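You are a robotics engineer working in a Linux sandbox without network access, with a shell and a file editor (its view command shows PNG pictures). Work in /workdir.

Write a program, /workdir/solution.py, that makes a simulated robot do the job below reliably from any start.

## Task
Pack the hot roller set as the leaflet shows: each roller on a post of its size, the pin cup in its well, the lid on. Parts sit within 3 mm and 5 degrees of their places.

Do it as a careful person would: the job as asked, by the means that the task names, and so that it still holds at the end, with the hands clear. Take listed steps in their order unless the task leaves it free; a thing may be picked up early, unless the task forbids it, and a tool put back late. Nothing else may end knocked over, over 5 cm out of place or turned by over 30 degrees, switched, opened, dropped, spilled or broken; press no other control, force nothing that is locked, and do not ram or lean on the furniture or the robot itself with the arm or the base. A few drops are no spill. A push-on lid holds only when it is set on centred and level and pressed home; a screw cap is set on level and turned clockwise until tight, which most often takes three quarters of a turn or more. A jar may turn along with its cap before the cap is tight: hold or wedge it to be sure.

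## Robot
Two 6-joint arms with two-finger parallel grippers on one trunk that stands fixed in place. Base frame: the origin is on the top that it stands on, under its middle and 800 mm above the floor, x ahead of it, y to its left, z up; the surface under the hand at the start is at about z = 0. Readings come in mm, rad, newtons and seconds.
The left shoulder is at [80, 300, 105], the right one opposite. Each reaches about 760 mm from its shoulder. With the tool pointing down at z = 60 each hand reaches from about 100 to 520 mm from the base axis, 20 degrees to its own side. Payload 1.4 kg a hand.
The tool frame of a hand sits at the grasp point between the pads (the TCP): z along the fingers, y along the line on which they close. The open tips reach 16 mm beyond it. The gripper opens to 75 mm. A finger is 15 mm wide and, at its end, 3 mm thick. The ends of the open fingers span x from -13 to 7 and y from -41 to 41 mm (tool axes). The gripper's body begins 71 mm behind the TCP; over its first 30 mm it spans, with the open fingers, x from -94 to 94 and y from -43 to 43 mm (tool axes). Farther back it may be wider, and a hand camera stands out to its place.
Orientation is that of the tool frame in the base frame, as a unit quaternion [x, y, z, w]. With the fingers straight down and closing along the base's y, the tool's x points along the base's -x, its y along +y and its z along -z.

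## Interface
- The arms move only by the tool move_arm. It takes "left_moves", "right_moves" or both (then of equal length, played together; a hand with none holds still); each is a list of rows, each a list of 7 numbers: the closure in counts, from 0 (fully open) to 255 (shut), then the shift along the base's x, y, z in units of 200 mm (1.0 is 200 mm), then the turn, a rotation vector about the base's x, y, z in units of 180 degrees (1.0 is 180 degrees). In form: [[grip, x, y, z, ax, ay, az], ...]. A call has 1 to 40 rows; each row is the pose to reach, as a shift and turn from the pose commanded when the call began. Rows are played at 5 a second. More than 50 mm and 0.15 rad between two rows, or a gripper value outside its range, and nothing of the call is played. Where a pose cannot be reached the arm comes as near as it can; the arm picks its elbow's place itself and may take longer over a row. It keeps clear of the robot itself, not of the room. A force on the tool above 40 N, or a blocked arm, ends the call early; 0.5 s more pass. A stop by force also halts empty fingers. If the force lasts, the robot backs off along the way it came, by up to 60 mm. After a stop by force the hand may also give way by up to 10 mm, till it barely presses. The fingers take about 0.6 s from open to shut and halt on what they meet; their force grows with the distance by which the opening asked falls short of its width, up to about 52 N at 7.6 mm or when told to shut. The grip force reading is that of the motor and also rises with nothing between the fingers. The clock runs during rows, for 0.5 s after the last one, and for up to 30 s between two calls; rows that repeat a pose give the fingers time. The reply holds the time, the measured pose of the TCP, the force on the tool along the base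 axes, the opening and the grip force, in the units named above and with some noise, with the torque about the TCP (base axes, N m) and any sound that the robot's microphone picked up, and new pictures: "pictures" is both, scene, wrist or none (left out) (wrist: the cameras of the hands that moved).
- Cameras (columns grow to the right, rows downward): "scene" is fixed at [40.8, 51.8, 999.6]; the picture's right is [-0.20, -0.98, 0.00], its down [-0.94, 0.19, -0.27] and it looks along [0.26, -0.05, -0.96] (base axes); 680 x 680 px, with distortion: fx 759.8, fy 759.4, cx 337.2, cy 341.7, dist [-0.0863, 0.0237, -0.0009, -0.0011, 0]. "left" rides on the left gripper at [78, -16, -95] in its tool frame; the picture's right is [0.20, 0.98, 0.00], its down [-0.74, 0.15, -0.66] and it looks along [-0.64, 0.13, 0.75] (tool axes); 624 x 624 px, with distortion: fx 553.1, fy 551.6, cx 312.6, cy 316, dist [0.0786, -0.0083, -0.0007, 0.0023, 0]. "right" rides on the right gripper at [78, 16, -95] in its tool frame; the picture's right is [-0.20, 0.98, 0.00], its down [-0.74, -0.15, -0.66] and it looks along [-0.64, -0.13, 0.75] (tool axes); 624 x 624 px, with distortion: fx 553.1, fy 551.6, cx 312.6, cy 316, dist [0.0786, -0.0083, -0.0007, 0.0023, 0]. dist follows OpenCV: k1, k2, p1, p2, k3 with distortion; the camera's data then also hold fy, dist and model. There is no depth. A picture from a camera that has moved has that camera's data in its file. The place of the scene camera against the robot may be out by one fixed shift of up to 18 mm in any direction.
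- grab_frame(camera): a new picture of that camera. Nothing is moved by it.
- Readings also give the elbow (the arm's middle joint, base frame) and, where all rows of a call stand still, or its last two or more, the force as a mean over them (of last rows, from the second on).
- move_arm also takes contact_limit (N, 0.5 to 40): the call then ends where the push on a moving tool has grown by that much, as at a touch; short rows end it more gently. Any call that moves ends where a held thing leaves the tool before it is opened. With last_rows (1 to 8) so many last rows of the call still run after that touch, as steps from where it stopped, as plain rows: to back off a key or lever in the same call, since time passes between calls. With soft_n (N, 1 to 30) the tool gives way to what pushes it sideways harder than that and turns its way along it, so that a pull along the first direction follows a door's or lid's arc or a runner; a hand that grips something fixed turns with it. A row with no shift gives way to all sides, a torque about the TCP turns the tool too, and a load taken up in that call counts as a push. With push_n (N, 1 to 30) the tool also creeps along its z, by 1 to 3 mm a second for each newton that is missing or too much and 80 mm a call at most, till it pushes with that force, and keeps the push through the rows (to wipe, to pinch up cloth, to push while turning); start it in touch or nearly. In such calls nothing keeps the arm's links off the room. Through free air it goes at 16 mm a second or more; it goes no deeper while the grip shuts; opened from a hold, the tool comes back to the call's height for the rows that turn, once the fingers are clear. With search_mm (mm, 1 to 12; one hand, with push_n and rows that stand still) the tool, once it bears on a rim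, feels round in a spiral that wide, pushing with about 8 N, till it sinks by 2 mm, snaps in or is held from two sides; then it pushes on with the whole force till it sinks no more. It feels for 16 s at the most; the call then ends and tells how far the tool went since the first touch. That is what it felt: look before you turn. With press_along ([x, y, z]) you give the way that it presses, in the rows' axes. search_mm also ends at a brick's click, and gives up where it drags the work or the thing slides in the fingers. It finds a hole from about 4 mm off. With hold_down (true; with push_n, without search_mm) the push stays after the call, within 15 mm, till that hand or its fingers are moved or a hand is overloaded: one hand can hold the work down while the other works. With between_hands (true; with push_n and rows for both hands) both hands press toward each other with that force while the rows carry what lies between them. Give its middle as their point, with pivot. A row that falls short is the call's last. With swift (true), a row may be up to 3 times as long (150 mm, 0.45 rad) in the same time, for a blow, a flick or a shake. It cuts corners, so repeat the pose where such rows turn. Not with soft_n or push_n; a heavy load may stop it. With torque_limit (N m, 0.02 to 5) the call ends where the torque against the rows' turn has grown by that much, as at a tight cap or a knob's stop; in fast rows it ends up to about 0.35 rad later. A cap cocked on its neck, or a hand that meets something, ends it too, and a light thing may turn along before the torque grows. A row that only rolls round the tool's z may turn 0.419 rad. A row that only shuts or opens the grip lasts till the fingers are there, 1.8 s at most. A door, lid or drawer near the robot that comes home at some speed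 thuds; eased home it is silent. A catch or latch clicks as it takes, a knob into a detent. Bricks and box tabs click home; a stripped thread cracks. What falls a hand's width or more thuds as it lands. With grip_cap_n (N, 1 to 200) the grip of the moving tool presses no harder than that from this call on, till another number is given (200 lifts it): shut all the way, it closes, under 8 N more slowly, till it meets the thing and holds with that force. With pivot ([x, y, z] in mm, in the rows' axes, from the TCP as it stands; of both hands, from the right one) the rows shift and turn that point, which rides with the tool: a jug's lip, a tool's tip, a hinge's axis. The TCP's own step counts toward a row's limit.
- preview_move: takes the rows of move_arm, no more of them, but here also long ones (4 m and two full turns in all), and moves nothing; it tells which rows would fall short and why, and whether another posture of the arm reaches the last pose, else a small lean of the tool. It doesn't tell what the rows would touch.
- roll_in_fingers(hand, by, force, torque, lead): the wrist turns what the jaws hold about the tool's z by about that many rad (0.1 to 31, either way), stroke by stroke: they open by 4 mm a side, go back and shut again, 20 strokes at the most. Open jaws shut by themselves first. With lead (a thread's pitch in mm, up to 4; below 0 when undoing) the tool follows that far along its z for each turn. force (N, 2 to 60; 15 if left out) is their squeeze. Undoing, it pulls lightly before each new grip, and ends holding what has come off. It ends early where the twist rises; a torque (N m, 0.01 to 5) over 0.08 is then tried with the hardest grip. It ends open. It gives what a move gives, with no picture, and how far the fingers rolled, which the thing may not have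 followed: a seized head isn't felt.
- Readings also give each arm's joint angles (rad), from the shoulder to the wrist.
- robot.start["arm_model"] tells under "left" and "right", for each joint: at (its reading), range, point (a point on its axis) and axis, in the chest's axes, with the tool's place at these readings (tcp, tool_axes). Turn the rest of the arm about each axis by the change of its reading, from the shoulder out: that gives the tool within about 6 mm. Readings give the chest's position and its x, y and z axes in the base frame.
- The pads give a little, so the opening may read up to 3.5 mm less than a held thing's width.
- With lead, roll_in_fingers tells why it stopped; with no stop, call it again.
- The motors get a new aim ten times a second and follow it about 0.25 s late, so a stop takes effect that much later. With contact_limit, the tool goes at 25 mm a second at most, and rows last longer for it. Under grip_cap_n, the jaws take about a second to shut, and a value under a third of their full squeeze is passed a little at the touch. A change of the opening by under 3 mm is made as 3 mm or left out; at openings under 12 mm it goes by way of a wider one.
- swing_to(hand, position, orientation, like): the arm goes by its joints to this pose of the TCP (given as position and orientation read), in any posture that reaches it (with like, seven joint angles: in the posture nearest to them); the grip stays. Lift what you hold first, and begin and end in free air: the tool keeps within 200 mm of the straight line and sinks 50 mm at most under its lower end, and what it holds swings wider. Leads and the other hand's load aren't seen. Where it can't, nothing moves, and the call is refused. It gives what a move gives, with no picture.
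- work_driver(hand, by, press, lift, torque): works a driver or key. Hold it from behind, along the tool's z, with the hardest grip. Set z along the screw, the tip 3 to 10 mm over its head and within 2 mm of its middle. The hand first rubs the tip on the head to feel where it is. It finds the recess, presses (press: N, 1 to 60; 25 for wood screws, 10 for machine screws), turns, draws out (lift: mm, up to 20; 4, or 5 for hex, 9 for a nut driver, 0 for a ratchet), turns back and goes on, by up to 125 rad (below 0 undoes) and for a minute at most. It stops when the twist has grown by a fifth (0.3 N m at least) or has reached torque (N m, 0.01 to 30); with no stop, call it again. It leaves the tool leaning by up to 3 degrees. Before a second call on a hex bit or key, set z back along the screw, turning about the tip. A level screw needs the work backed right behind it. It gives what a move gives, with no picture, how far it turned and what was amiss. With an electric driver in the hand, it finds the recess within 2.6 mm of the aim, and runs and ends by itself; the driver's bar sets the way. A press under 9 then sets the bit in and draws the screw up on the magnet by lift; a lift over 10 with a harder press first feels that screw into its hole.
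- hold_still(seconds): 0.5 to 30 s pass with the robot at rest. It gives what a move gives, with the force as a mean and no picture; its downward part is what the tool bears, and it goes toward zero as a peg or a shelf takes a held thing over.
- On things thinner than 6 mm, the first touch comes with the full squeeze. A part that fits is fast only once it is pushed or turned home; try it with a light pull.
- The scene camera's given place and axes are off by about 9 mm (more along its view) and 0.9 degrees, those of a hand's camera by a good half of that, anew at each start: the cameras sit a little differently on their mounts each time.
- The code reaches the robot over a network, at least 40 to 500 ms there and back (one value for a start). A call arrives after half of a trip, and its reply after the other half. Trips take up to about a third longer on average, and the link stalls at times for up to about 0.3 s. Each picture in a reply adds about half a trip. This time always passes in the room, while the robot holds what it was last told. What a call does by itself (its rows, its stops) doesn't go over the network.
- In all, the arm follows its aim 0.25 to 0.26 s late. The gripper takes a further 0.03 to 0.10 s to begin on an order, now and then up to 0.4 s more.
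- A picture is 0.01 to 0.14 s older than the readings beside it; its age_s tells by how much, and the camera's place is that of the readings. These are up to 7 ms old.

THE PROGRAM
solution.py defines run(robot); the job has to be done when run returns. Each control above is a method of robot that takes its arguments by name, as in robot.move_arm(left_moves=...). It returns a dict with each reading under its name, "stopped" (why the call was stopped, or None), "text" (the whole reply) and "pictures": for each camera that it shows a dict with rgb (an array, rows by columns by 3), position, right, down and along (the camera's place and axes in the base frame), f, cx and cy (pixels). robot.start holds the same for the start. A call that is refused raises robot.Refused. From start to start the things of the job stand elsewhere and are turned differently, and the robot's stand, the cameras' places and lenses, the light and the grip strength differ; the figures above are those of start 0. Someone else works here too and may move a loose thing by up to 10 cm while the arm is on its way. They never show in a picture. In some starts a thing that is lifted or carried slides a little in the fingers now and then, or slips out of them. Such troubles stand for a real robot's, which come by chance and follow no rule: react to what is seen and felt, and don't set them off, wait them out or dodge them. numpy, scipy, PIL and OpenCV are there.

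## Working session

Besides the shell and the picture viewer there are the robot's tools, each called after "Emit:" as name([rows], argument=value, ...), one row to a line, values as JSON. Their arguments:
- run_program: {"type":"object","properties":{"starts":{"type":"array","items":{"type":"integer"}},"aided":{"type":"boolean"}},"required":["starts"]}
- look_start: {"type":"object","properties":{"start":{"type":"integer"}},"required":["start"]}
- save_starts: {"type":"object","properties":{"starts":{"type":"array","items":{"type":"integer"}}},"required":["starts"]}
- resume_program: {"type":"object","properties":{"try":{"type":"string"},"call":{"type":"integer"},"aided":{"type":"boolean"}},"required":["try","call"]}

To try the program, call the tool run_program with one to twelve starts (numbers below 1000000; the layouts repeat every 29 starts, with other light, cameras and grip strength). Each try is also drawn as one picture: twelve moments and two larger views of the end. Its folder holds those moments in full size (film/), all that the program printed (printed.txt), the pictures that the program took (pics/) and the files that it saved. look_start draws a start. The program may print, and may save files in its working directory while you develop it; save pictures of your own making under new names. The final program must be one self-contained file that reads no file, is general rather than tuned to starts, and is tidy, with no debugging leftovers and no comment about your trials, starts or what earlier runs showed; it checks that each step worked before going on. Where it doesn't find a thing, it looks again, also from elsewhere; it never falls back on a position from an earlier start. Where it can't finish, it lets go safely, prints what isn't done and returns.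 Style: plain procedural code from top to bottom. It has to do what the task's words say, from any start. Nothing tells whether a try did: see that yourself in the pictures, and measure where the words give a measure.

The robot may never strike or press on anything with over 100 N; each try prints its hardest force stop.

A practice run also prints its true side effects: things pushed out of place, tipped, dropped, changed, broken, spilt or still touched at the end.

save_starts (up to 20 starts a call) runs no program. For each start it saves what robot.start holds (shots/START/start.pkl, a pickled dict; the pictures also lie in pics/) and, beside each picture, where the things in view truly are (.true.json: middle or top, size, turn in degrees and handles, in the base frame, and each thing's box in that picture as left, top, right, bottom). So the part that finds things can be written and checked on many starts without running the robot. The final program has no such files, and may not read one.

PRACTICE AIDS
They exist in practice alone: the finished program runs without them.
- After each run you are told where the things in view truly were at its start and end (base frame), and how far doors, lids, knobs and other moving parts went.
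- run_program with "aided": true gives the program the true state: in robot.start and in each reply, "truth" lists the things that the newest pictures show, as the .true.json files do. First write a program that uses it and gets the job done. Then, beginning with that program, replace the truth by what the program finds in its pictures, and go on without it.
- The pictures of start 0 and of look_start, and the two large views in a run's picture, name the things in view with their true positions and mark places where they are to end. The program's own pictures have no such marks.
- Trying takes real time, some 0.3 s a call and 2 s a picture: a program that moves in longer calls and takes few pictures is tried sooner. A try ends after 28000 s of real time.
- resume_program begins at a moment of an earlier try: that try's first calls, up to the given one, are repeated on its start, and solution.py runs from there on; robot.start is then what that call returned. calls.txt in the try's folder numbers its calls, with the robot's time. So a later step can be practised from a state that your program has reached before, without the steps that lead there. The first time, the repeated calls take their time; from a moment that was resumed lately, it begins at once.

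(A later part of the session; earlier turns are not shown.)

```bash
cd /workdir/dev && cat mk.sh && wc -l p1.py p2.py p3.py hook.py && cat p1.py
```

```text
#!/bin/bash
cd /workdir/dev; cat p1.py p2.py p3.py $1 hook.py > ../solution.py; python3 -c "import ast;ast.parse(open('../solution.py').read())"
  653 p1.py
  660 p2.py
  360 p3.py
   81 hook.py
 1754 total
"""Pack the hot roller set: each roller on a post of its size, the pin cup in its well, the lid on.

One Kalman filter holds the errors of both arms, the places of the cameras and the poses of all
things.  Each picture corrects it through the things' edges, and each move is planned from it.
Lengths are in mm, angles in rad, poses are 4 x 4 matrices.
"""
from types import SimpleNamespace

import cv2
import numpy as np
from scipy.spatial import ConvexHull
from scipy.spatial.transform import Rotation

DEG = np.pi / 180
UP = np.array([0.0, 0, 1])
HANDS = ("left", "right")
SIZES = ("large", "medium", "small")
ROLLERS = [f"{size} roller {n}" for size in SIZES for n in (1, 2, 3)]
THINGS = ["case", "mat", *ROLLERS, "cup", "lid"]

# The part of the table that the arms can work on.
TABLE_X, TABLE_Y, TABLE_MIDDLE = (-60, 450), (-540, 540), np.array([280.0, 0, 0])

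# The set.  A thing's frame lies in the middle of its foot, with z up.
MAT_HALF, MAT_HEIGHT = (149.3, 394.4), 5.0
PLATE_HALF, PLATE_TOP = (78.35, 118.4), 43.8
POST_TOP, WELL_Y, WELL_TOP, LID_SEAT = 94.0, -84.5, 55.6, 36.1
POST_X = {"large": 44.0, "medium": -4.0, "small": -46.0}
POST_Y = (85.0, 30.0, -25.0)
POST_RADIUS = {"large": 9.0, "medium": 7.0, "small": 5.0}
FLANGE_RADIUS = {"large": 18.0, "medium": 14.5, "small": 11.0}
BODY_RADIUS = {size: radius - 0.92 for size, radius in FLANGE_RADIUS.items()}
DISC_RADIUS = {"large": 9.85, "medium": 8.0, "small": 6.0}
ROLLER_HEIGHT = 62.0
CUP_HALF, CUP_HEIGHT = (33.8, 16.8), 39.7
LID_HALF, LID_HEIGHT = (121.5, 81.2), 79.6
HANDLE_HALF, HANDLE_FOOT, HANDLE_TOP = (35.0, 8.95), 90.7, 106.0
PURPLE, PINK, TEAL, SALMON, WHITE, DULL, TINTED, DARK, LIGHT = range(9)
ROLLER_COLOUR = {"large": PURPLE, "medium": PINK, "small": TEAL}

# The arms.  Per joint: friction's dead band, scatter of a move, backlash, and bending under the arm's weight.
JOINTS = [0, 1, 3, 4, 5, 6]
UPRIGHT = np.array([0, 0, 90, 90, 90, 0]) * DEG
DEAD_BAND = np.array([0.2, 0.63, 0.5, 0.34, 0.34, 0.28]) * DEG
SCATTER = np.array([0.2, 0.25, 0.32, 0.24, 0.23, 0.18]) * DEG
BACKLASH = np.array([0.16, 0.03, 0.01, 0.03, 0.07, 0.05]) * DEG
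BENDING = np.array([0, 0.0009, 0.0015, 0.003, 0, 0])
FULL_OPENING = 75.0

S = SimpleNamespace()


class Setback(Exception):
    """A step did not work out."""


# ---------------------------------------------------------------------------- poses

def unit(v):
    return v / np.maximum(np.linalg.norm(v, axis=-1, keepdims=True), 1e-9)


def pose(position=(0, 0, 0), turn=(0, 0, 0)):
    """Poses from positions and rotation vectors; either may be a batch."""
    position, turn = np.broadcast_arrays(np.asarray(position, float), np.asarray(turn, float))
    T = np.zeros(position.shape[:-1] + (4, 4))
    T[..., :3, :3] = Rotation.from_rotvec(turn.reshape(-1, 3).copy()).as_matrix().reshape(turn.shape + (3,))
    T[..., :3, 3], T[..., 3, 3] = position, 1
    return T


def about(axis, angle):
    """Turns about the x, y or z axis."""
    return pose(turn=np.multiply.outer(angle, np.eye(3)["xyz".index(axis)]))


def from_twist(twist):
    return pose(twist[..., :3], twist[..., 3:])


def to_twist(T):
    return np.r_[T[:3, 3], Rotation.from_matrix(T[:3, :3]).as_rotvec()]


def inverse(T):
    return np.linalg.inv(T)


def carry(T, points):
    """Points moved by a pose or by each of a batch of poses."""
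    return points @ np.swapaxes(T[..., :3, :3], -1, -2) + T[..., None, :3, 3]


def adjoint(T):
    R = T[:3, :3]
    return np.block([[R, np.cross(T[:3, 3], R.T).T], [np.zeros((3, 3)), R]])


def from_axes(position, axes):
    return pose(position, Rotation.from_matrix(np.array(axes, float).T).as_rotvec())


# ---------------------------------------------------------------------------- arm kinematics

def forward(arm, q):
    """Tool pose, joint axes and points on them, seen from the arm's base; q may be a batch."""
    T, axes, points = pose(np.zeros(np.shape(q)[:-1] + (3,))), [], []
    for axis, point, angle in zip(arm.axes, arm.points, np.moveaxis(q - arm.at, -1, 0)):
        axes.append(T[..., :3, :3] @ axis)
        points.append(T[..., :3, :3] @ point + T[..., :3, 3])
        T = T @ pose(point, np.multiply.outer(angle, axis)) @ pose(-point)
    return T @ arm.tool, np.array(axes), np.array(points)


def new_arm(model, chest):
    """An arm's model, restated for the posture in which its axes lie along the base's."""
    points = np.array(model["point"], float)[JOINTS] + chest
    base = points[0] * (1, 1, 0)
    arm = SimpleNamespace(base=base, points=points - base, axes=unit(np.array(model["axis"], float)[JOINTS]),
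                          at=np.array(model["at"])[JOINTS], limits=np.array(model["range"])[JOINTS],
                          tool=from_axes(model["tcp"] + chest - base, model["tool_axes"]),
                          offsets=np.zeros(6), lash=np.zeros(6), sag=np.zeros(6), q=None, aim=None,
                          width=FULL_OPENING, opening=FULL_OPENING, parked=None,
                          fingers_seen=False, calibrated=False, barred=[], tries=0)
    arm.tool, arm.axes, arm.points = forward(arm, UPRIGHT)
    arm.at = UPRIGHT
    return arm


def backward(arm, T):
    """Joint angles for a batch of tool poses, elbow up; NaN where out of reach."""
    shoulder, elbow, wrist = (complex(p[0], p[2]) for p in arm.points[1:4])
    centre = np.array([arm.points[5, 0], 0, arm.points[4, 2]])
    moved = T @ inverse(arm.tool)
    target = carry(moved, centre[None])[..., 0, :]
    yaw = np.arctan2(target[..., 1], target[..., 0])
    M = about("z", -yaw) @ moved
    pitch = np.arctan2(M[..., 0, 2], M[..., 2, 2])
    lean = -np.arcsin(np.clip(M[..., 1, 2], -1, 1))
    roll = np.arctan2(M[..., 1, 0], M[..., 1, 1])
    upper, fore = elbow - shoulder, wrist - elbow
    reach = (np.hypot(target[..., 0], target[..., 1]) + 1j * target[..., 2] - shoulder
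             - (complex(centre[0], centre[2]) - wrist) * np.exp(-1j * pitch))
    cosine = (abs(reach) ** 2 - abs(upper) ** 2 - abs(fore) ** 2) / (2 * abs(upper) * abs(fore))
    bend = np.arccos(np.clip(cosine, -1, 1)) - np.angle(upper / fore)
    lift = np.angle((upper + fore * np.exp(-1j * bend)) / reach)
    signs = np.sign([arm.axes[0, 2], 1, 1, 1, arm.axes[4, 0], arm.axes[5, 2]])
    q = UPRIGHT + signs * np.stack([yaw, lift, bend, pitch - lift - bend, lean, roll], -1)
    return np.where(np.abs(cosine)[..., None] < 1, q, np.nan)


def true_joints(arm, q):
    """Where the joints stand when they read q."""
    tool, _, p = forward(arm, q)
    weights = (((p[1] + p[2]) / 2, 0.012, 2), ((p[2] + p[3]) / 2, 0.009, 3), (p[4], 0.005, 4),
               (carry(tool, np.array([[-30, 0, -110]]))[0], 0.009, 6))
    radial = unit(p[3] * (1, 1, 0))
    torque = sum(weight * ((centre - p) @ radial) * (np.arange(6) < last) for centre, weight, last in weights)
    return q + arm.offsets + BENDING * torque - arm.lash


# ---------------------------------------------------------------------------- the filter

def kind_of(name):
    return name.split()[0]


def slot(name):
    first = 6 * S.slots.index(name)
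    return slice(first, first + 6)


def loosen(name, shift, turn, axes=np.eye(4)):
    """Add doubt to a frame's pose, along and about axes that are given in that frame."""
    root = adjoint(axes) * np.r_[np.broadcast_to(shift, 3), np.broadcast_to(turn, 3)]
    root[5] *= kind_of(name) not in SIZES
    S.cov[slot(name), slot(name)] += root @ root.T


def set_frame(name, parent, T, shift, turn):
    """Begin a frame anew at the pose T on its parent, with this much doubt."""
    S.frames[name] = SimpleNamespace(parent=parent, pose=T)
    S.cov[slot(name), :] = S.cov[:, slot(name)] = 0
    loosen(name, shift, turn)


def locate(name):
    """A frame's pose in the room, and how its twist depends on the filter's errors."""
    if name is None:
        return np.eye(4), np.zeros((6, len(S.cov)))
    frame = S.frames[name]
    T, slope = locate(frame.parent)
    if name in HANDS:
        arm = S.arms[name]
        tool, axes, points = forward(arm, true_joints(arm, arm.q))
        slope[:, slot(name + " joints")] += adjoint(T) @ np.hstack([np.cross(points, axes), axes]).T
        T = T @ tool
    T = T @ frame.pose
    slope[:, slot(name)] += adjoint(T)
    return T, slope


def where(name):
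    return locate(name)[0]


def relation(camera, name):
    """A frame's pose as a camera should see it, and its slope in the frame's own axes."""
    (C, camera_slope), (T, slope) = locate(camera), locate(name)
    return inverse(C) @ T, adjoint(inverse(T)) @ (slope - camera_slope)


def correct(camera, name, match):
    """Take a fitted pose into the filter."""
    applied = np.zeros(len(S.cov))
    for _ in range(3):
        expected, slope = relation(camera, name)
        gain = S.cov @ slope.T @ np.linalg.inv(np.eye(6) + match.weight @ slope @ S.cov @ slope.T)
        gap = to_twist(inverse(match.pose) @ expected) - slope @ applied
        step = gain @ (match.pull - match.weight @ gap) - applied
        applied += step
        for key, frame in S.frames.items():
            frame.pose = frame.pose @ from_twist(step[slot(key)])
        for hand, arm in S.arms.items():
            arm.offsets = arm.offsets + step[slot(hand + " joints")]
    S.cov -= gain @ match.weight @ slope @ S.cov
    S.cov = (S.cov + S.cov.T) / 2


def take_readings(reply):
    for hand, arm in S.arms.items():
        q = np.array(reply[hand + "_joint angles"])[JOINTS]
        change = np.zeros(6) if arm.q is None else q - arm.q
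        arm.lash = np.clip(arm.lash + change, -BACKLASH, BACKLASH)
        arm.q, arm.width = q, reply[hand + "_gripper_width"]
        arm.aim = q + arm.sag if arm.aim is None else arm.aim
        if np.abs(change).max() > 0.0015:
            drift = DEG * np.sqrt(0.02 ** 2 + 0.08 ** 2 * np.linalg.norm(change))
            loosen(hand + " joints", drift, drift)


def picture_pose(picture):
    return from_axes(picture["position"], [picture["right"], picture["down"], picture["along"]])


def doubt_arm(hand, share):
    loosen(hand + " base", share * np.array([12, 6, 5]), share * DEG)
    loosen(hand + " joints", share * 0.8 * DEG, share * np.array([3.2, 2.2, 2.2]) * DEG)


def begin(robot):
    """Set the filter up from the first readings."""
    start = robot.start
    S.robot, S.frames, S.rng = robot, {}, np.random.default_rng(0)
    S.focus, S.origins, S.ends_known = TABLE_MIDDLE, {}, set()
    S.slots = [hand + part for hand in HANDS for part in ("", " base", " joints", " camera")]
    S.slots += ["scene camera", *THINGS]
    S.cov = np.zeros((6 * len(S.slots),) * 2)
    chest = np.array(start["chest position"], float)
    S.arms = {hand: new_arm(start["arm_model"][hand], chest) for hand in HANDS}
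    take_readings(start)
    for hand, arm in S.arms.items():
        mount = inverse(pose(arm.base) @ forward(arm, arm.q)[0]) @ picture_pose(start["pictures"][hand])
        set_frame(hand + " base", None, pose(arm.base), 0, 0)
        set_frame(hand, hand + " base", np.eye(4), 3, 0.7 * DEG)
        set_frame(hand + " camera", hand, mount, (3.5, 3.5, 7), 0.4 * DEG)
        doubt_arm(hand, 1.0)
    set_frame("scene camera", None, picture_pose(start["pictures"]["scene"]), (9, 9, 14), 0.8 * DEG)
    for hand in HANDS:
        see_fingers(new_view(hand, start["pictures"][hand]), hand)


# ---------------------------------------------------------------------------- shapes

def line(a, b, count, stripe=0):
    """Edge samples: point, direction, and whether it is a bright stripe rather than a step."""
    a, b = np.array(a, float), np.array(b, float)
    along = (np.arange(count)[:, None] + 0.5) / count
    return np.c_[a + (b - a) * along, np.tile([*unit(b - a), stripe], (count, 1))]


def ring(x, y, z, radius, count):
    a = (np.arange(count) + 0.5) * 2 * np.pi / count
    return np.c_[x + radius * np.cos(a), y + radius * np.sin(a), z + 0 * a, -np.sin(a), np.cos(a), 0 * a, 0 * a]


def flanks(x, y, low, high, eye, count):
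    """The two outlines of an upright cone between the (height, radius) pairs low and high."""
    (z0, r0), (z1, r1) = low, high
    towards = complex(eye[0] - x, eye[1] - y)
    cosine = (r0 + (r1 - r0) * (eye[2] - z0) / (z1 - z0)) / max(abs(towards), 1e-6)
    if abs(cosine) >= 1:
        return []
    angles = np.angle(towards) + np.arccos(cosine) * np.array([1, -1])
    return [line((x + r0 * c, y + r0 * s, z0), (x + r1 * c, y + r1 * s, z1), count)
            for c, s in zip(np.cos(angles), np.sin(angles))]


def box_edges(centre, half, spacing, rounding=0.0, eye=None, faces=(1, -1, 0)):
    """Edges round the top (1), round the foot (-1) and at the corners (0); rounded ones only as outlines."""
    X, Y, Z = np.eye(3)
    pairs = [(side, up * Z) for up in faces if up for side in (X, -X, Y, -Y)]
    pairs += [(a, b) for a in (X, -X) for b in (Y, -Y) if 0 in faces]
    edges = []
    for first, second in pairs:
        middle = centre + (first + second) * (np.array(half) - rounding)
        along = np.cross(first, second) * (np.array(half) - rounding - 1)
        if rounding:
            a, b = (eye - middle) @ first - rounding, (eye - middle) @ second - rounding
            if a * b >= 0:
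                continue
            middle = middle + rounding * unit(abs(b) * first + abs(a) * second)
        edges.append(line(middle - along, middle + along, int(2 * np.linalg.norm(along) / spacing) + 1))
    return edges


def rim(y, z, half, spacing):
    return box_edges((0, y, z), (*half, 0), spacing, faces=(1,))


def outline(name, eye):
    """Samples of the edges that a thing, or a hand's fingers, can show to an eye."""
    kind = kind_of(name)
    if kind in SIZES:
        flange, body = FLANGE_RADIUS[kind], BODY_RADIUS[kind]
        edges = [ring(0, 0, z, radius, 22) for z, radius in (
            (62.1, DISC_RADIUS[kind]), (62, flange - 1.15), (61.1, flange), (58, flange), (6.35, body),
            (4.15, flange), (0.2, flange))]
        edges += flanks(0, 0, (7, body), (56, body), eye, 16)
    elif kind == "case":
        edges = box_edges((0, 0, 19.5), (85, 125, 16.6), 9, 8.3, eye)
        edges += box_edges((0, 0, 39.6), (*PLATE_HALF, 4.2), 6, 1.0, eye, faces=(1,))
        edges += rim(0, 35.5, PLATE_HALF, 6)
        edges += rim(WELL_Y, WELL_TOP, (37.8, 22.3), 5) + rim(WELL_Y, WELL_TOP, (34.8, 19.3), 5)
        for size, x in POST_X.items():
            r = POST_RADIUS[size] - 0.05
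            for y in POST_Y:
                edges += [ring(x, y, POST_TOP, r - 2.5, 12), ring(x, y, PLATE_TOP, r, 8)]
                edges += flanks(x, y, (46, r), (88, r), eye, 7) + flanks(x, y, (89, r), (94, r - 2.5), eye, 2)
    elif kind == "mat":
        edges = rim(0, 0, MAT_HALF, 11)
        edges += [line((x, -375, 0), (x, 375, 0), 60, 1) for x in range(-125, 126, 50)]
        edges += [line((-125, y, 0), (125, y, 0), 20, 1) for y in range(-375, 376, 50)]
< truncated lines 352-388 >
...arts = [patch([ring(0, 0, 62, disc / 2, 6)], up, colour),
                 patch([ring(0, 0, 62, (disc + flange) / 2, 8)], up, WHITE),
                 patch([ring(0, 0, 0, (disc + flange) / 2, 8)], (0, 0, -1), WHITE)]
        parts += [patch([around * BODY_RADIUS[kind] + (0, 0, z)], around, colour) for z in (11, 24, 38, 51)]
        parts += [patch([around * flange + (0, 0, z)], around, WHITE) for z in (2, 60)]
    elif kind == "case":
        parts = [patch(rim(0, PLATE_TOP, (68, 108), 28), up, WHITE), patch(rim(0, 0, (112, 140), 50), up, DULL),
                 *walls((85, 125), [20], 28, SALMON)]
    elif kind == "cup":
        parts = [patch(rim(0, CUP_HEIGHT, (30, 13.5), 9), up, PURPLE), *walls(CUP_HALF, [10, 30], 14, PURPLE)]
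    elif kind == "lid":
        parts = [patch(rim(0, HANDLE_TOP, (31, 4), 6), up, SALMON), *walls(HANDLE_HALF, [99], 14, SALMON),
                 patch(rim(0, LID_HEIGHT, (112, 72), 14) + rim(0, LID_HEIGHT, (75, 40), 14), up, TINTED)]
    elif kind in HANDS:
        w = S.arms[kind].width / 2
        parts = [patch([(7.7, side * (w + y), z) for side in (1, -1) for z in (8, 0, -8, -16)], (1, 0, -1), colour)
                 for y, colour in ((1.5, DARK), (10, LIGHT))]
        parts += [patch([(-5 - z, side * (w - y), 13 - 1.15 * z) for side in (1, -1) for z in (3, 9, 15, 21)],
                        (1, 0, -1), colour) for y, colour in ((-2, DARK), (3, LIGHT))]
    else:
        parts = [np.zeros((0, 7))]
    return np.vstack(parts)


def hull(points):
    """A convex solid as 18 planes (n, d): inside, n . p + d < 0 for all of them."""
    planes = np.unique(ConvexHull(np.vstack(points)[:, :3]).equations.round(5) + 0.0, axis=0)
    return np.resize(planes, (18, 4))


def block(half, low, high, y=0):
    return hull([(a * half[0], y + b * half[1], z) for a in (1, -1) for b in (1, -1) for z in (low, high)])


def column(radius, low, high, x=0, y=0):
    return hull([ring(x, y, low, radius, 16), ring(x, y, high, radius, 16)])


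def solids(kind):
    """The opaque parts of a thing."""
    if kind in SIZES:
        flange = FLANGE_RADIUS[kind]
        return [column(BODY_RADIUS[kind], 0, 61), column(flange, 58, 61), column(flange - 1.15, 58, 62),
                column(flange, 0.2, 4.1)]
    if kind == "case":
        posts = [column(POST_RADIUS[size] - cut, 40, top, x, y) for size, x in POST_X.items() for y in POST_Y
                 for cut, top in ((0, 89), (2.5, POST_TOP))]
        return [block((82.5, 122.5), 5, 33.5), block((78, 118), 0, PLATE_TOP - 0.3),
                block((37.8, 22.3), 40, WELL_TOP, WELL_Y), *posts]
    if kind == "cup":
        return [block(CUP_HALF, 0, CUP_HEIGHT)]
    if kind == "lid":
        return [block(np.subtract(LID_HALF, 0.6), 0, LID_HEIGHT), block((30, 5), LID_HEIGHT, HANDLE_TOP - 1),
                block(np.subtract(HANDLE_HALF, 0.9), HANDLE_FOOT + 0.9, HANDLE_TOP - 0.9)]
    return [block(MAT_HALF, -MAT_HEIGHT, -1.5)]


def finger_corners(width):
    """Cross-sections of both fingers from the tip to the gripper's body, in the tool frame."""
    sections = ((13.1, -5, 7.7, 2.2), (-13.6, -28, 7.7, 6.7), (-64, -72, 8.3, 27.5))
    return np.array([[[(x, side * (width / 2 + y), z) for x in (far, near) for y in (0, thick)]
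                      for z, far, near, thick in sections] for side in (1, -1)])


def placed(planes, T):
    return np.array(planes) @ inverse(T)


def rod(a, b, radius):
    axis = unit(b - a)
    tilt = unit(np.cross((0, 0, 1), axis)) * np.arccos(axis[2])
    return placed([column(radius, -radius, np.linalg.norm(b - a) + radius)], pose(a, tilt))


def arm_solids(hand):
    arm, tool = S.arms[hand], where(hand)
    fingers = [hull(finger[n:n + 2]) for finger in finger_corners(arm.width) for n in (0, 1)]
    joints = carry(where(hand + " base"), forward(arm, true_joints(arm, arm.q))[2])
    return np.concatenate([placed(fingers + [GRIPPER_BODY], tool),
                           *(rod(a, b, 38) for a, b in zip(joints[1:4], joints[2:5]))])


SOLIDS = {kind_of(name): np.array(solids(kind_of(name))) for name in THINGS}
GRIPPER_BODY = placed([block((40, 55), -190, -64)], pose((-44, 0, 0)))[0]


# ---------------------------------------------------------------------------- pictures

def ramp(value, low, high):
    return np.clip((value - low) / (high - low), 0, 1)


def colour_maps(rgb):
    """How well each pixel suits each colour; hues are judged round a slightly blue grey."""
    smooth = cv2.GaussianBlur(rgb.astype(np.float32), (0, 0), 0.7)
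    red, green, blue = np.moveaxis(np.log(smooth + 12), 2, 0)
    chroma = (red - green - 0.01) + 1j * (blue - green - 0.06)
    strength = np.abs(chroma)
    hues = [ramp(strength, 0.05, 0.15) * ramp(np.abs(np.angle(chroma * np.exp(-1j * hue * DEG))) / DEG, wide + 12, wide)
            for hue, wide in ((62, 20), (22, 13), (185, 28), (-1, 25))]
    white = ramp(smooth.min(2), 95, 165) * ramp(strength, 0.26, 0.16)
    tinted = ramp(0.83 * chroma.real + 0.55 * chroma.imag, 0.04, 0.1)
    dark = ramp(smooth.max(2), 100, 55)
    return np.dstack([*hues, white, 1 - white, tinted, dark, 1 - dark]).astype(np.float32)


def edge_directions(image):
    """Per pixel: the doubled angle of the edge through it, as a vector no longer than one."""
    gx, gy = (cv2.Sobel(image, cv2.CV_32F, n, 1 - n, scale=1 / 8) for n in (1, 0))
    xx, xy, yy = (cv2.GaussianBlur(v.sum(2), (0, 0), 1.2) for v in (gx * gx, gx * gy, gy * gy))
    return np.dstack([xx - yy, 2 * xy]) / (np.hypot(xx - yy, 2 * xy) + 0.012 ** 2)[..., None]


def new_view(camera, picture):
    image = cv2.GaussianBlur(np.sqrt(picture["rgb"].astype(np.float32) / 255 + 0.02), (0, 0), 0.8)
    return SimpleNamespace(camera=camera + " camera", image=image, size=np.array(image.shape[1::-1]),
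                           colours=colour_maps(picture["rgb"]), directions=edge_directions(image),
                           focal=(float(picture["f"]), float(picture.get("fy", picture["f"]))),
                           centre=(float(picture["cx"]), float(picture["cy"])),
                           distortion=[float(k) for k in picture.get("dist", [0] * 4)[:4]])


def project(view, points):
    """Pixels of points given in the camera's frame."""
    k1, k2, p1, p2 = view.distortion
    depth = np.maximum(points[..., 2], 1)
    x, y = np.clip(points[..., 0] / depth, -1, 1), np.clip(points[..., 1] / depth, -1, 1)
    r2 = x * x + y * y
    scale = 1 + (k1 + k2 * r2) * r2 + 2 * (p1 * y + p2 * x)
    return np.stack([(x * scale + p2 * r2) * view.focal[0] + view.centre[0],
                     (y * scale + p1 * r2) * view.focal[1] + view.centre[1]], -1)


def sample(maps, pixels, channel):
    """Values of a stack of maps at pixels, zero outside the picture."""
    u, v = (pixels[..., n].round().astype(int) for n in (0, 1))
    inside = (u >= 0) & (u < maps.shape[1]) & (v >= 0) & (v < maps.shape[0])
    return maps[v * inside, u * inside, channel] * inside


def hidden(points, planes, grown):
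    """Which points a camera at the origin cannot see for the solids, grown by so much."""
    slope = np.einsum("spk,nk->nsp", planes[..., :3], points, optimize=True)
    crossing = (grown - planes[..., 3]) / np.where(slope == 0, 1e-9, slope)
    enters = np.where(slope < 0, crossing, -np.inf).max(2)
    leaves = np.where(slope >= 0, crossing, np.inf).min(2)
    return ((enters < leaves) & (enters < 1) & (leaves > 0)).any(1)


def blockers(view, name):
    """The solids of the arms and of all other things, in the camera's frame.  Off the table the lid is seen through."""
    parts = [arm_solids(hand) for hand in HANDS if hand != name]
    for thing in THINGS:
        if thing in S.frames and thing != name:
            clear = thing == "lid" and S.frames[thing].parent is not None
            parts.append(placed(SOLIDS[kind_of(thing)][int(clear):], where(thing)))
    return np.concatenate(parts) @ where(view.camera)


def in_sight(view, name, seen, samples, others, border=-4):
    """Those samples of a thing at the pose `seen` that are inside the picture and not hidden."""
    points = carry(seen, samples[:, :3])
    pixels = project(view, points)
    keep = (points[:, 2] > 20) & ((pixels > -border) & (pixels < view.size + border)).all(1)
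    samples, points = samples[keep], points[keep]
    keep = ~hidden(points, others, 0.3)
    if name in THINGS:
        keep &= ~hidden(points, placed(SOLIDS[kind_of(name)], seen), -0.15)
    return samples[keep]


def edges_in_sight(view, name, seen, others, border=-4):
    """Visible edge samples, their pixels and normals there, and the pixels' slope by the thing's twist."""
    edges = in_sight(view, name, seen, outline(name, inverse(seen)[:3, 3]), others, border)
    pixels = project(view, carry(seen, edges[:, :3]))
    tangents = project(view, carry(seen, edges[:, :3] + 0.1 * edges[:, 3:6])) - pixels
    normals = unit(tangents[:, ::-1] * (1, -1))
    steps = np.repeat([0.05, 0.0005], 3)
    moved = project(view, carry(seen @ from_twist(np.diag(steps)), edges[:, :3])) - pixels
    return edges, pixels, normals, (moved * normals).sum(2).T / steps


def colour_match(view, poses, samples, maps):
    """For each pose, how well the colours suit the samples that face the camera."""
    poses, samples = poses.astype(np.float32), samples.astype(np.float32)
    points = carry(poses, samples[:, :3])
    normals = samples[:, 3:6] @ np.swapaxes(poses[:, :3, :3], 1, 2)
    facing = np.clip(-(normals * unit(points)).sum(2) - 0.15, 0, 0.5)
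    return (facing * sample(maps, project(view, points), samples[:, 6].astype(int))).sum(1) / (facing.sum(1) + 1e-6)


def edge_match(view, poses, edges, directions):
    """For each pose, how well the picture's edges run along the samples."""
    poses, edges = poses.astype(np.float32), edges.astype(np.float32)
    pixels, ahead = (project(view, carry(poses, edges[:, :3] + step * edges[:, 3:6])) for step in (0, 1))
    u, v = np.moveaxis(unit(ahead - pixels), -1, 0)
    return (sample(directions, pixels, 0) * (v * v - u * u) - sample(directions, pixels, 1) * 2 * u * v).mean(1)


def lock_on(view, name, expected, spread, others):
    """Search by ever finer random draws, where a thing may be too far off for its edges to be followed."""
    edges, _, _, slopes = edges_in_sight(view, name, expected, others, 50)
    blur = np.sqrt(((slopes @ spread) * slopes).sum(1).mean()) / 3 if len(edges) > 20 else 0
    if blur < 0.8:
        return expected
    lines_unique = 3 * blur * np.median(carry(expected, edges[:, :3])[:, 2]) / view.focal[0] < 10
    edges = S.rng.permutation(edges[(edges[:, 6] == 0) | lines_unique])[:260]
    colours = in_sight(view, name, expected, skin(kind_of(name)), others, 50)
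    values, vectors = np.linalg.eigh(spread)
    root = vectors * np.sqrt(np.maximum(values, 0))
    draws = 1.2 * S.rng.normal(size=(int(np.clip(400 * blur, 600, 5000)), 6))
    for stage, keep in enumerate((60, 40, 24, 12, 6, 1)):
        sigma = max(min(blur, 14) * 0.68 ** stage, 1.2)
        poses = expected @ from_twist(draws @ root.T)
        score = edge_match(view, poses, edges, cv2.GaussianBlur(view.directions, (0, 0), sigma))
        score -= 0.002 * (draws ** 2).sum(1)
        if len(colours):
            score += 0.5 * colour_match(view, poses, colours, view.colours)
        best = draws[np.argsort(-score)[:keep]]
        children = np.repeat(best, 720 // keep, 0)
        draws = np.vstack([best, children + 0.4 * 0.62 ** stage * S.rng.normal(size=children.shape)])
    return expected @ from_twist(root @ best[0])


def edge_candidates(view, pixels, normals, stripes, span):
    """Offsets and merits of the four strongest edges across each sample."""
    across = np.arange(-span - 3, span + 4)[:, None] * normals[:, None]
    profile = 0
    for along in (-1.5, 0, 1.5):
        at = (pixels[:, None] + across + along * normals[:, None, ::-1] * (1, -1)).astype(np.float32)
        profile = profile + cv2.remap(view.image, at, None, cv2.INTER_LINEAR, borderMode=cv2.BORDER_REPLICATE) / 3
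    step = np.linalg.norm(profile[:, 4:-2] - profile[:, 2:-4], axis=2) / 2
    grey = profile.sum(2) / 1.73
    stripe = grey[:, 3:-3] / 2 - np.maximum(grey[:, :-6], grey[:, 6:]) / 4 - (grey[:, :-6] + grey[:, 6:]) / 8
    strength = np.where(stripes[:, None] > 0, np.maximum(stripe, 0), step)
    before, here, after = strength[:, :-2], strength[:, 1:-1], strength[:, 2:]
    peaks = np.where((here > before) & (here >= after), here, 0)
    fraction = np.clip((before - after) / 2 / np.minimum(before - 2 * here + after, -1e-9), -0.5, 0.5)
    order = np.argsort(-peaks, 1)[:, :4]
    peaks = np.take_along_axis(peaks, order, 1)
    return order - span + 1 + np.take_along_axis(fraction, order, 1), peaks ** 2 / (peaks ** 2 + 0.008 ** 2)


def fit(view, name):
    """Fit a thing's edges to a picture.  Gives None where too little of it is in sight."""
    expected, slope = relation(view.camera, name)
    spread = slope @ S.cov @ slope.T
    others = blockers(view, name)
    seen = lock_on(view, name, expected, spread, others)
    for span in (9, 6, 4, 3):
        edges, pixels, normals, slopes = edges_in_sight(view, name, seen, others)
        if len(edges) < 25:
            return None
        offsets, merits = edge_candidates(view, pixels, normals, edges[:, 6], span)
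        swelling = ((pixels - pixels.mean(0)) * normals).sum(1) / np.linalg.norm(pixels.std(0))
        prior, twist, swell = to_twist(inverse(seen) @ expected), np.zeros(6), 0
        for sigma in np.geomspace(span / 2.5, max(0.6, span / 6), 7):
            shares = merits * np.exp(-0.5 * ((offsets - (slopes @ twist + swell * swelling)[:, None]) / sigma) ** 2)
            shares /= shares.sum(1, keepdims=True) + 0.15
            terms = np.c_[slopes, swelling, (shares * offsets).sum(1) / (shares.sum(1) + 1e-9)]
            sums = terms.T @ (terms * shares.sum(1, keepdims=True)) * min(1, 40 / (shares.sum() + 1e-9)) / sigma ** 2
            # Blur makes a thing look a little larger or smaller; that must not be taken for distance.
            blame = sums[6] / (sums[6, 6] + 1 / 0.4 ** 2)
            sums -= np.outer(sums[6], blame)
            weight, pull = sums[:6, :6], sums[:6, 7]
            twist = prior + spread @ np.linalg.solve(np.eye(6) + weight @ spread, pull - weight @ prior)
            swell = blame[7] - blame[:6] @ twist
        seen = seen @ from_twist(twist)
    colours = in_sight(view, name, seen, skin(kind_of(name)), others)
    colour = colour_match(view, seen[None], colours, view.colours)[0] if len(colours) > 3 else None
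    borne, asked = normals.T @ (normals * shares.sum(1, keepdims=True)), normals.T @ normals
    weakest = np.linalg.eigvals(np.linalg.solve(asked + 2 * np.eye(2), borne + np.eye(2))).real.min()
    return SimpleNamespace(pose=seen, weight=weight, pull=pull - weight @ twist, count=len(edges),
                           support=shares.sum(1).mean(), weakest=weakest, colour=colour)
```

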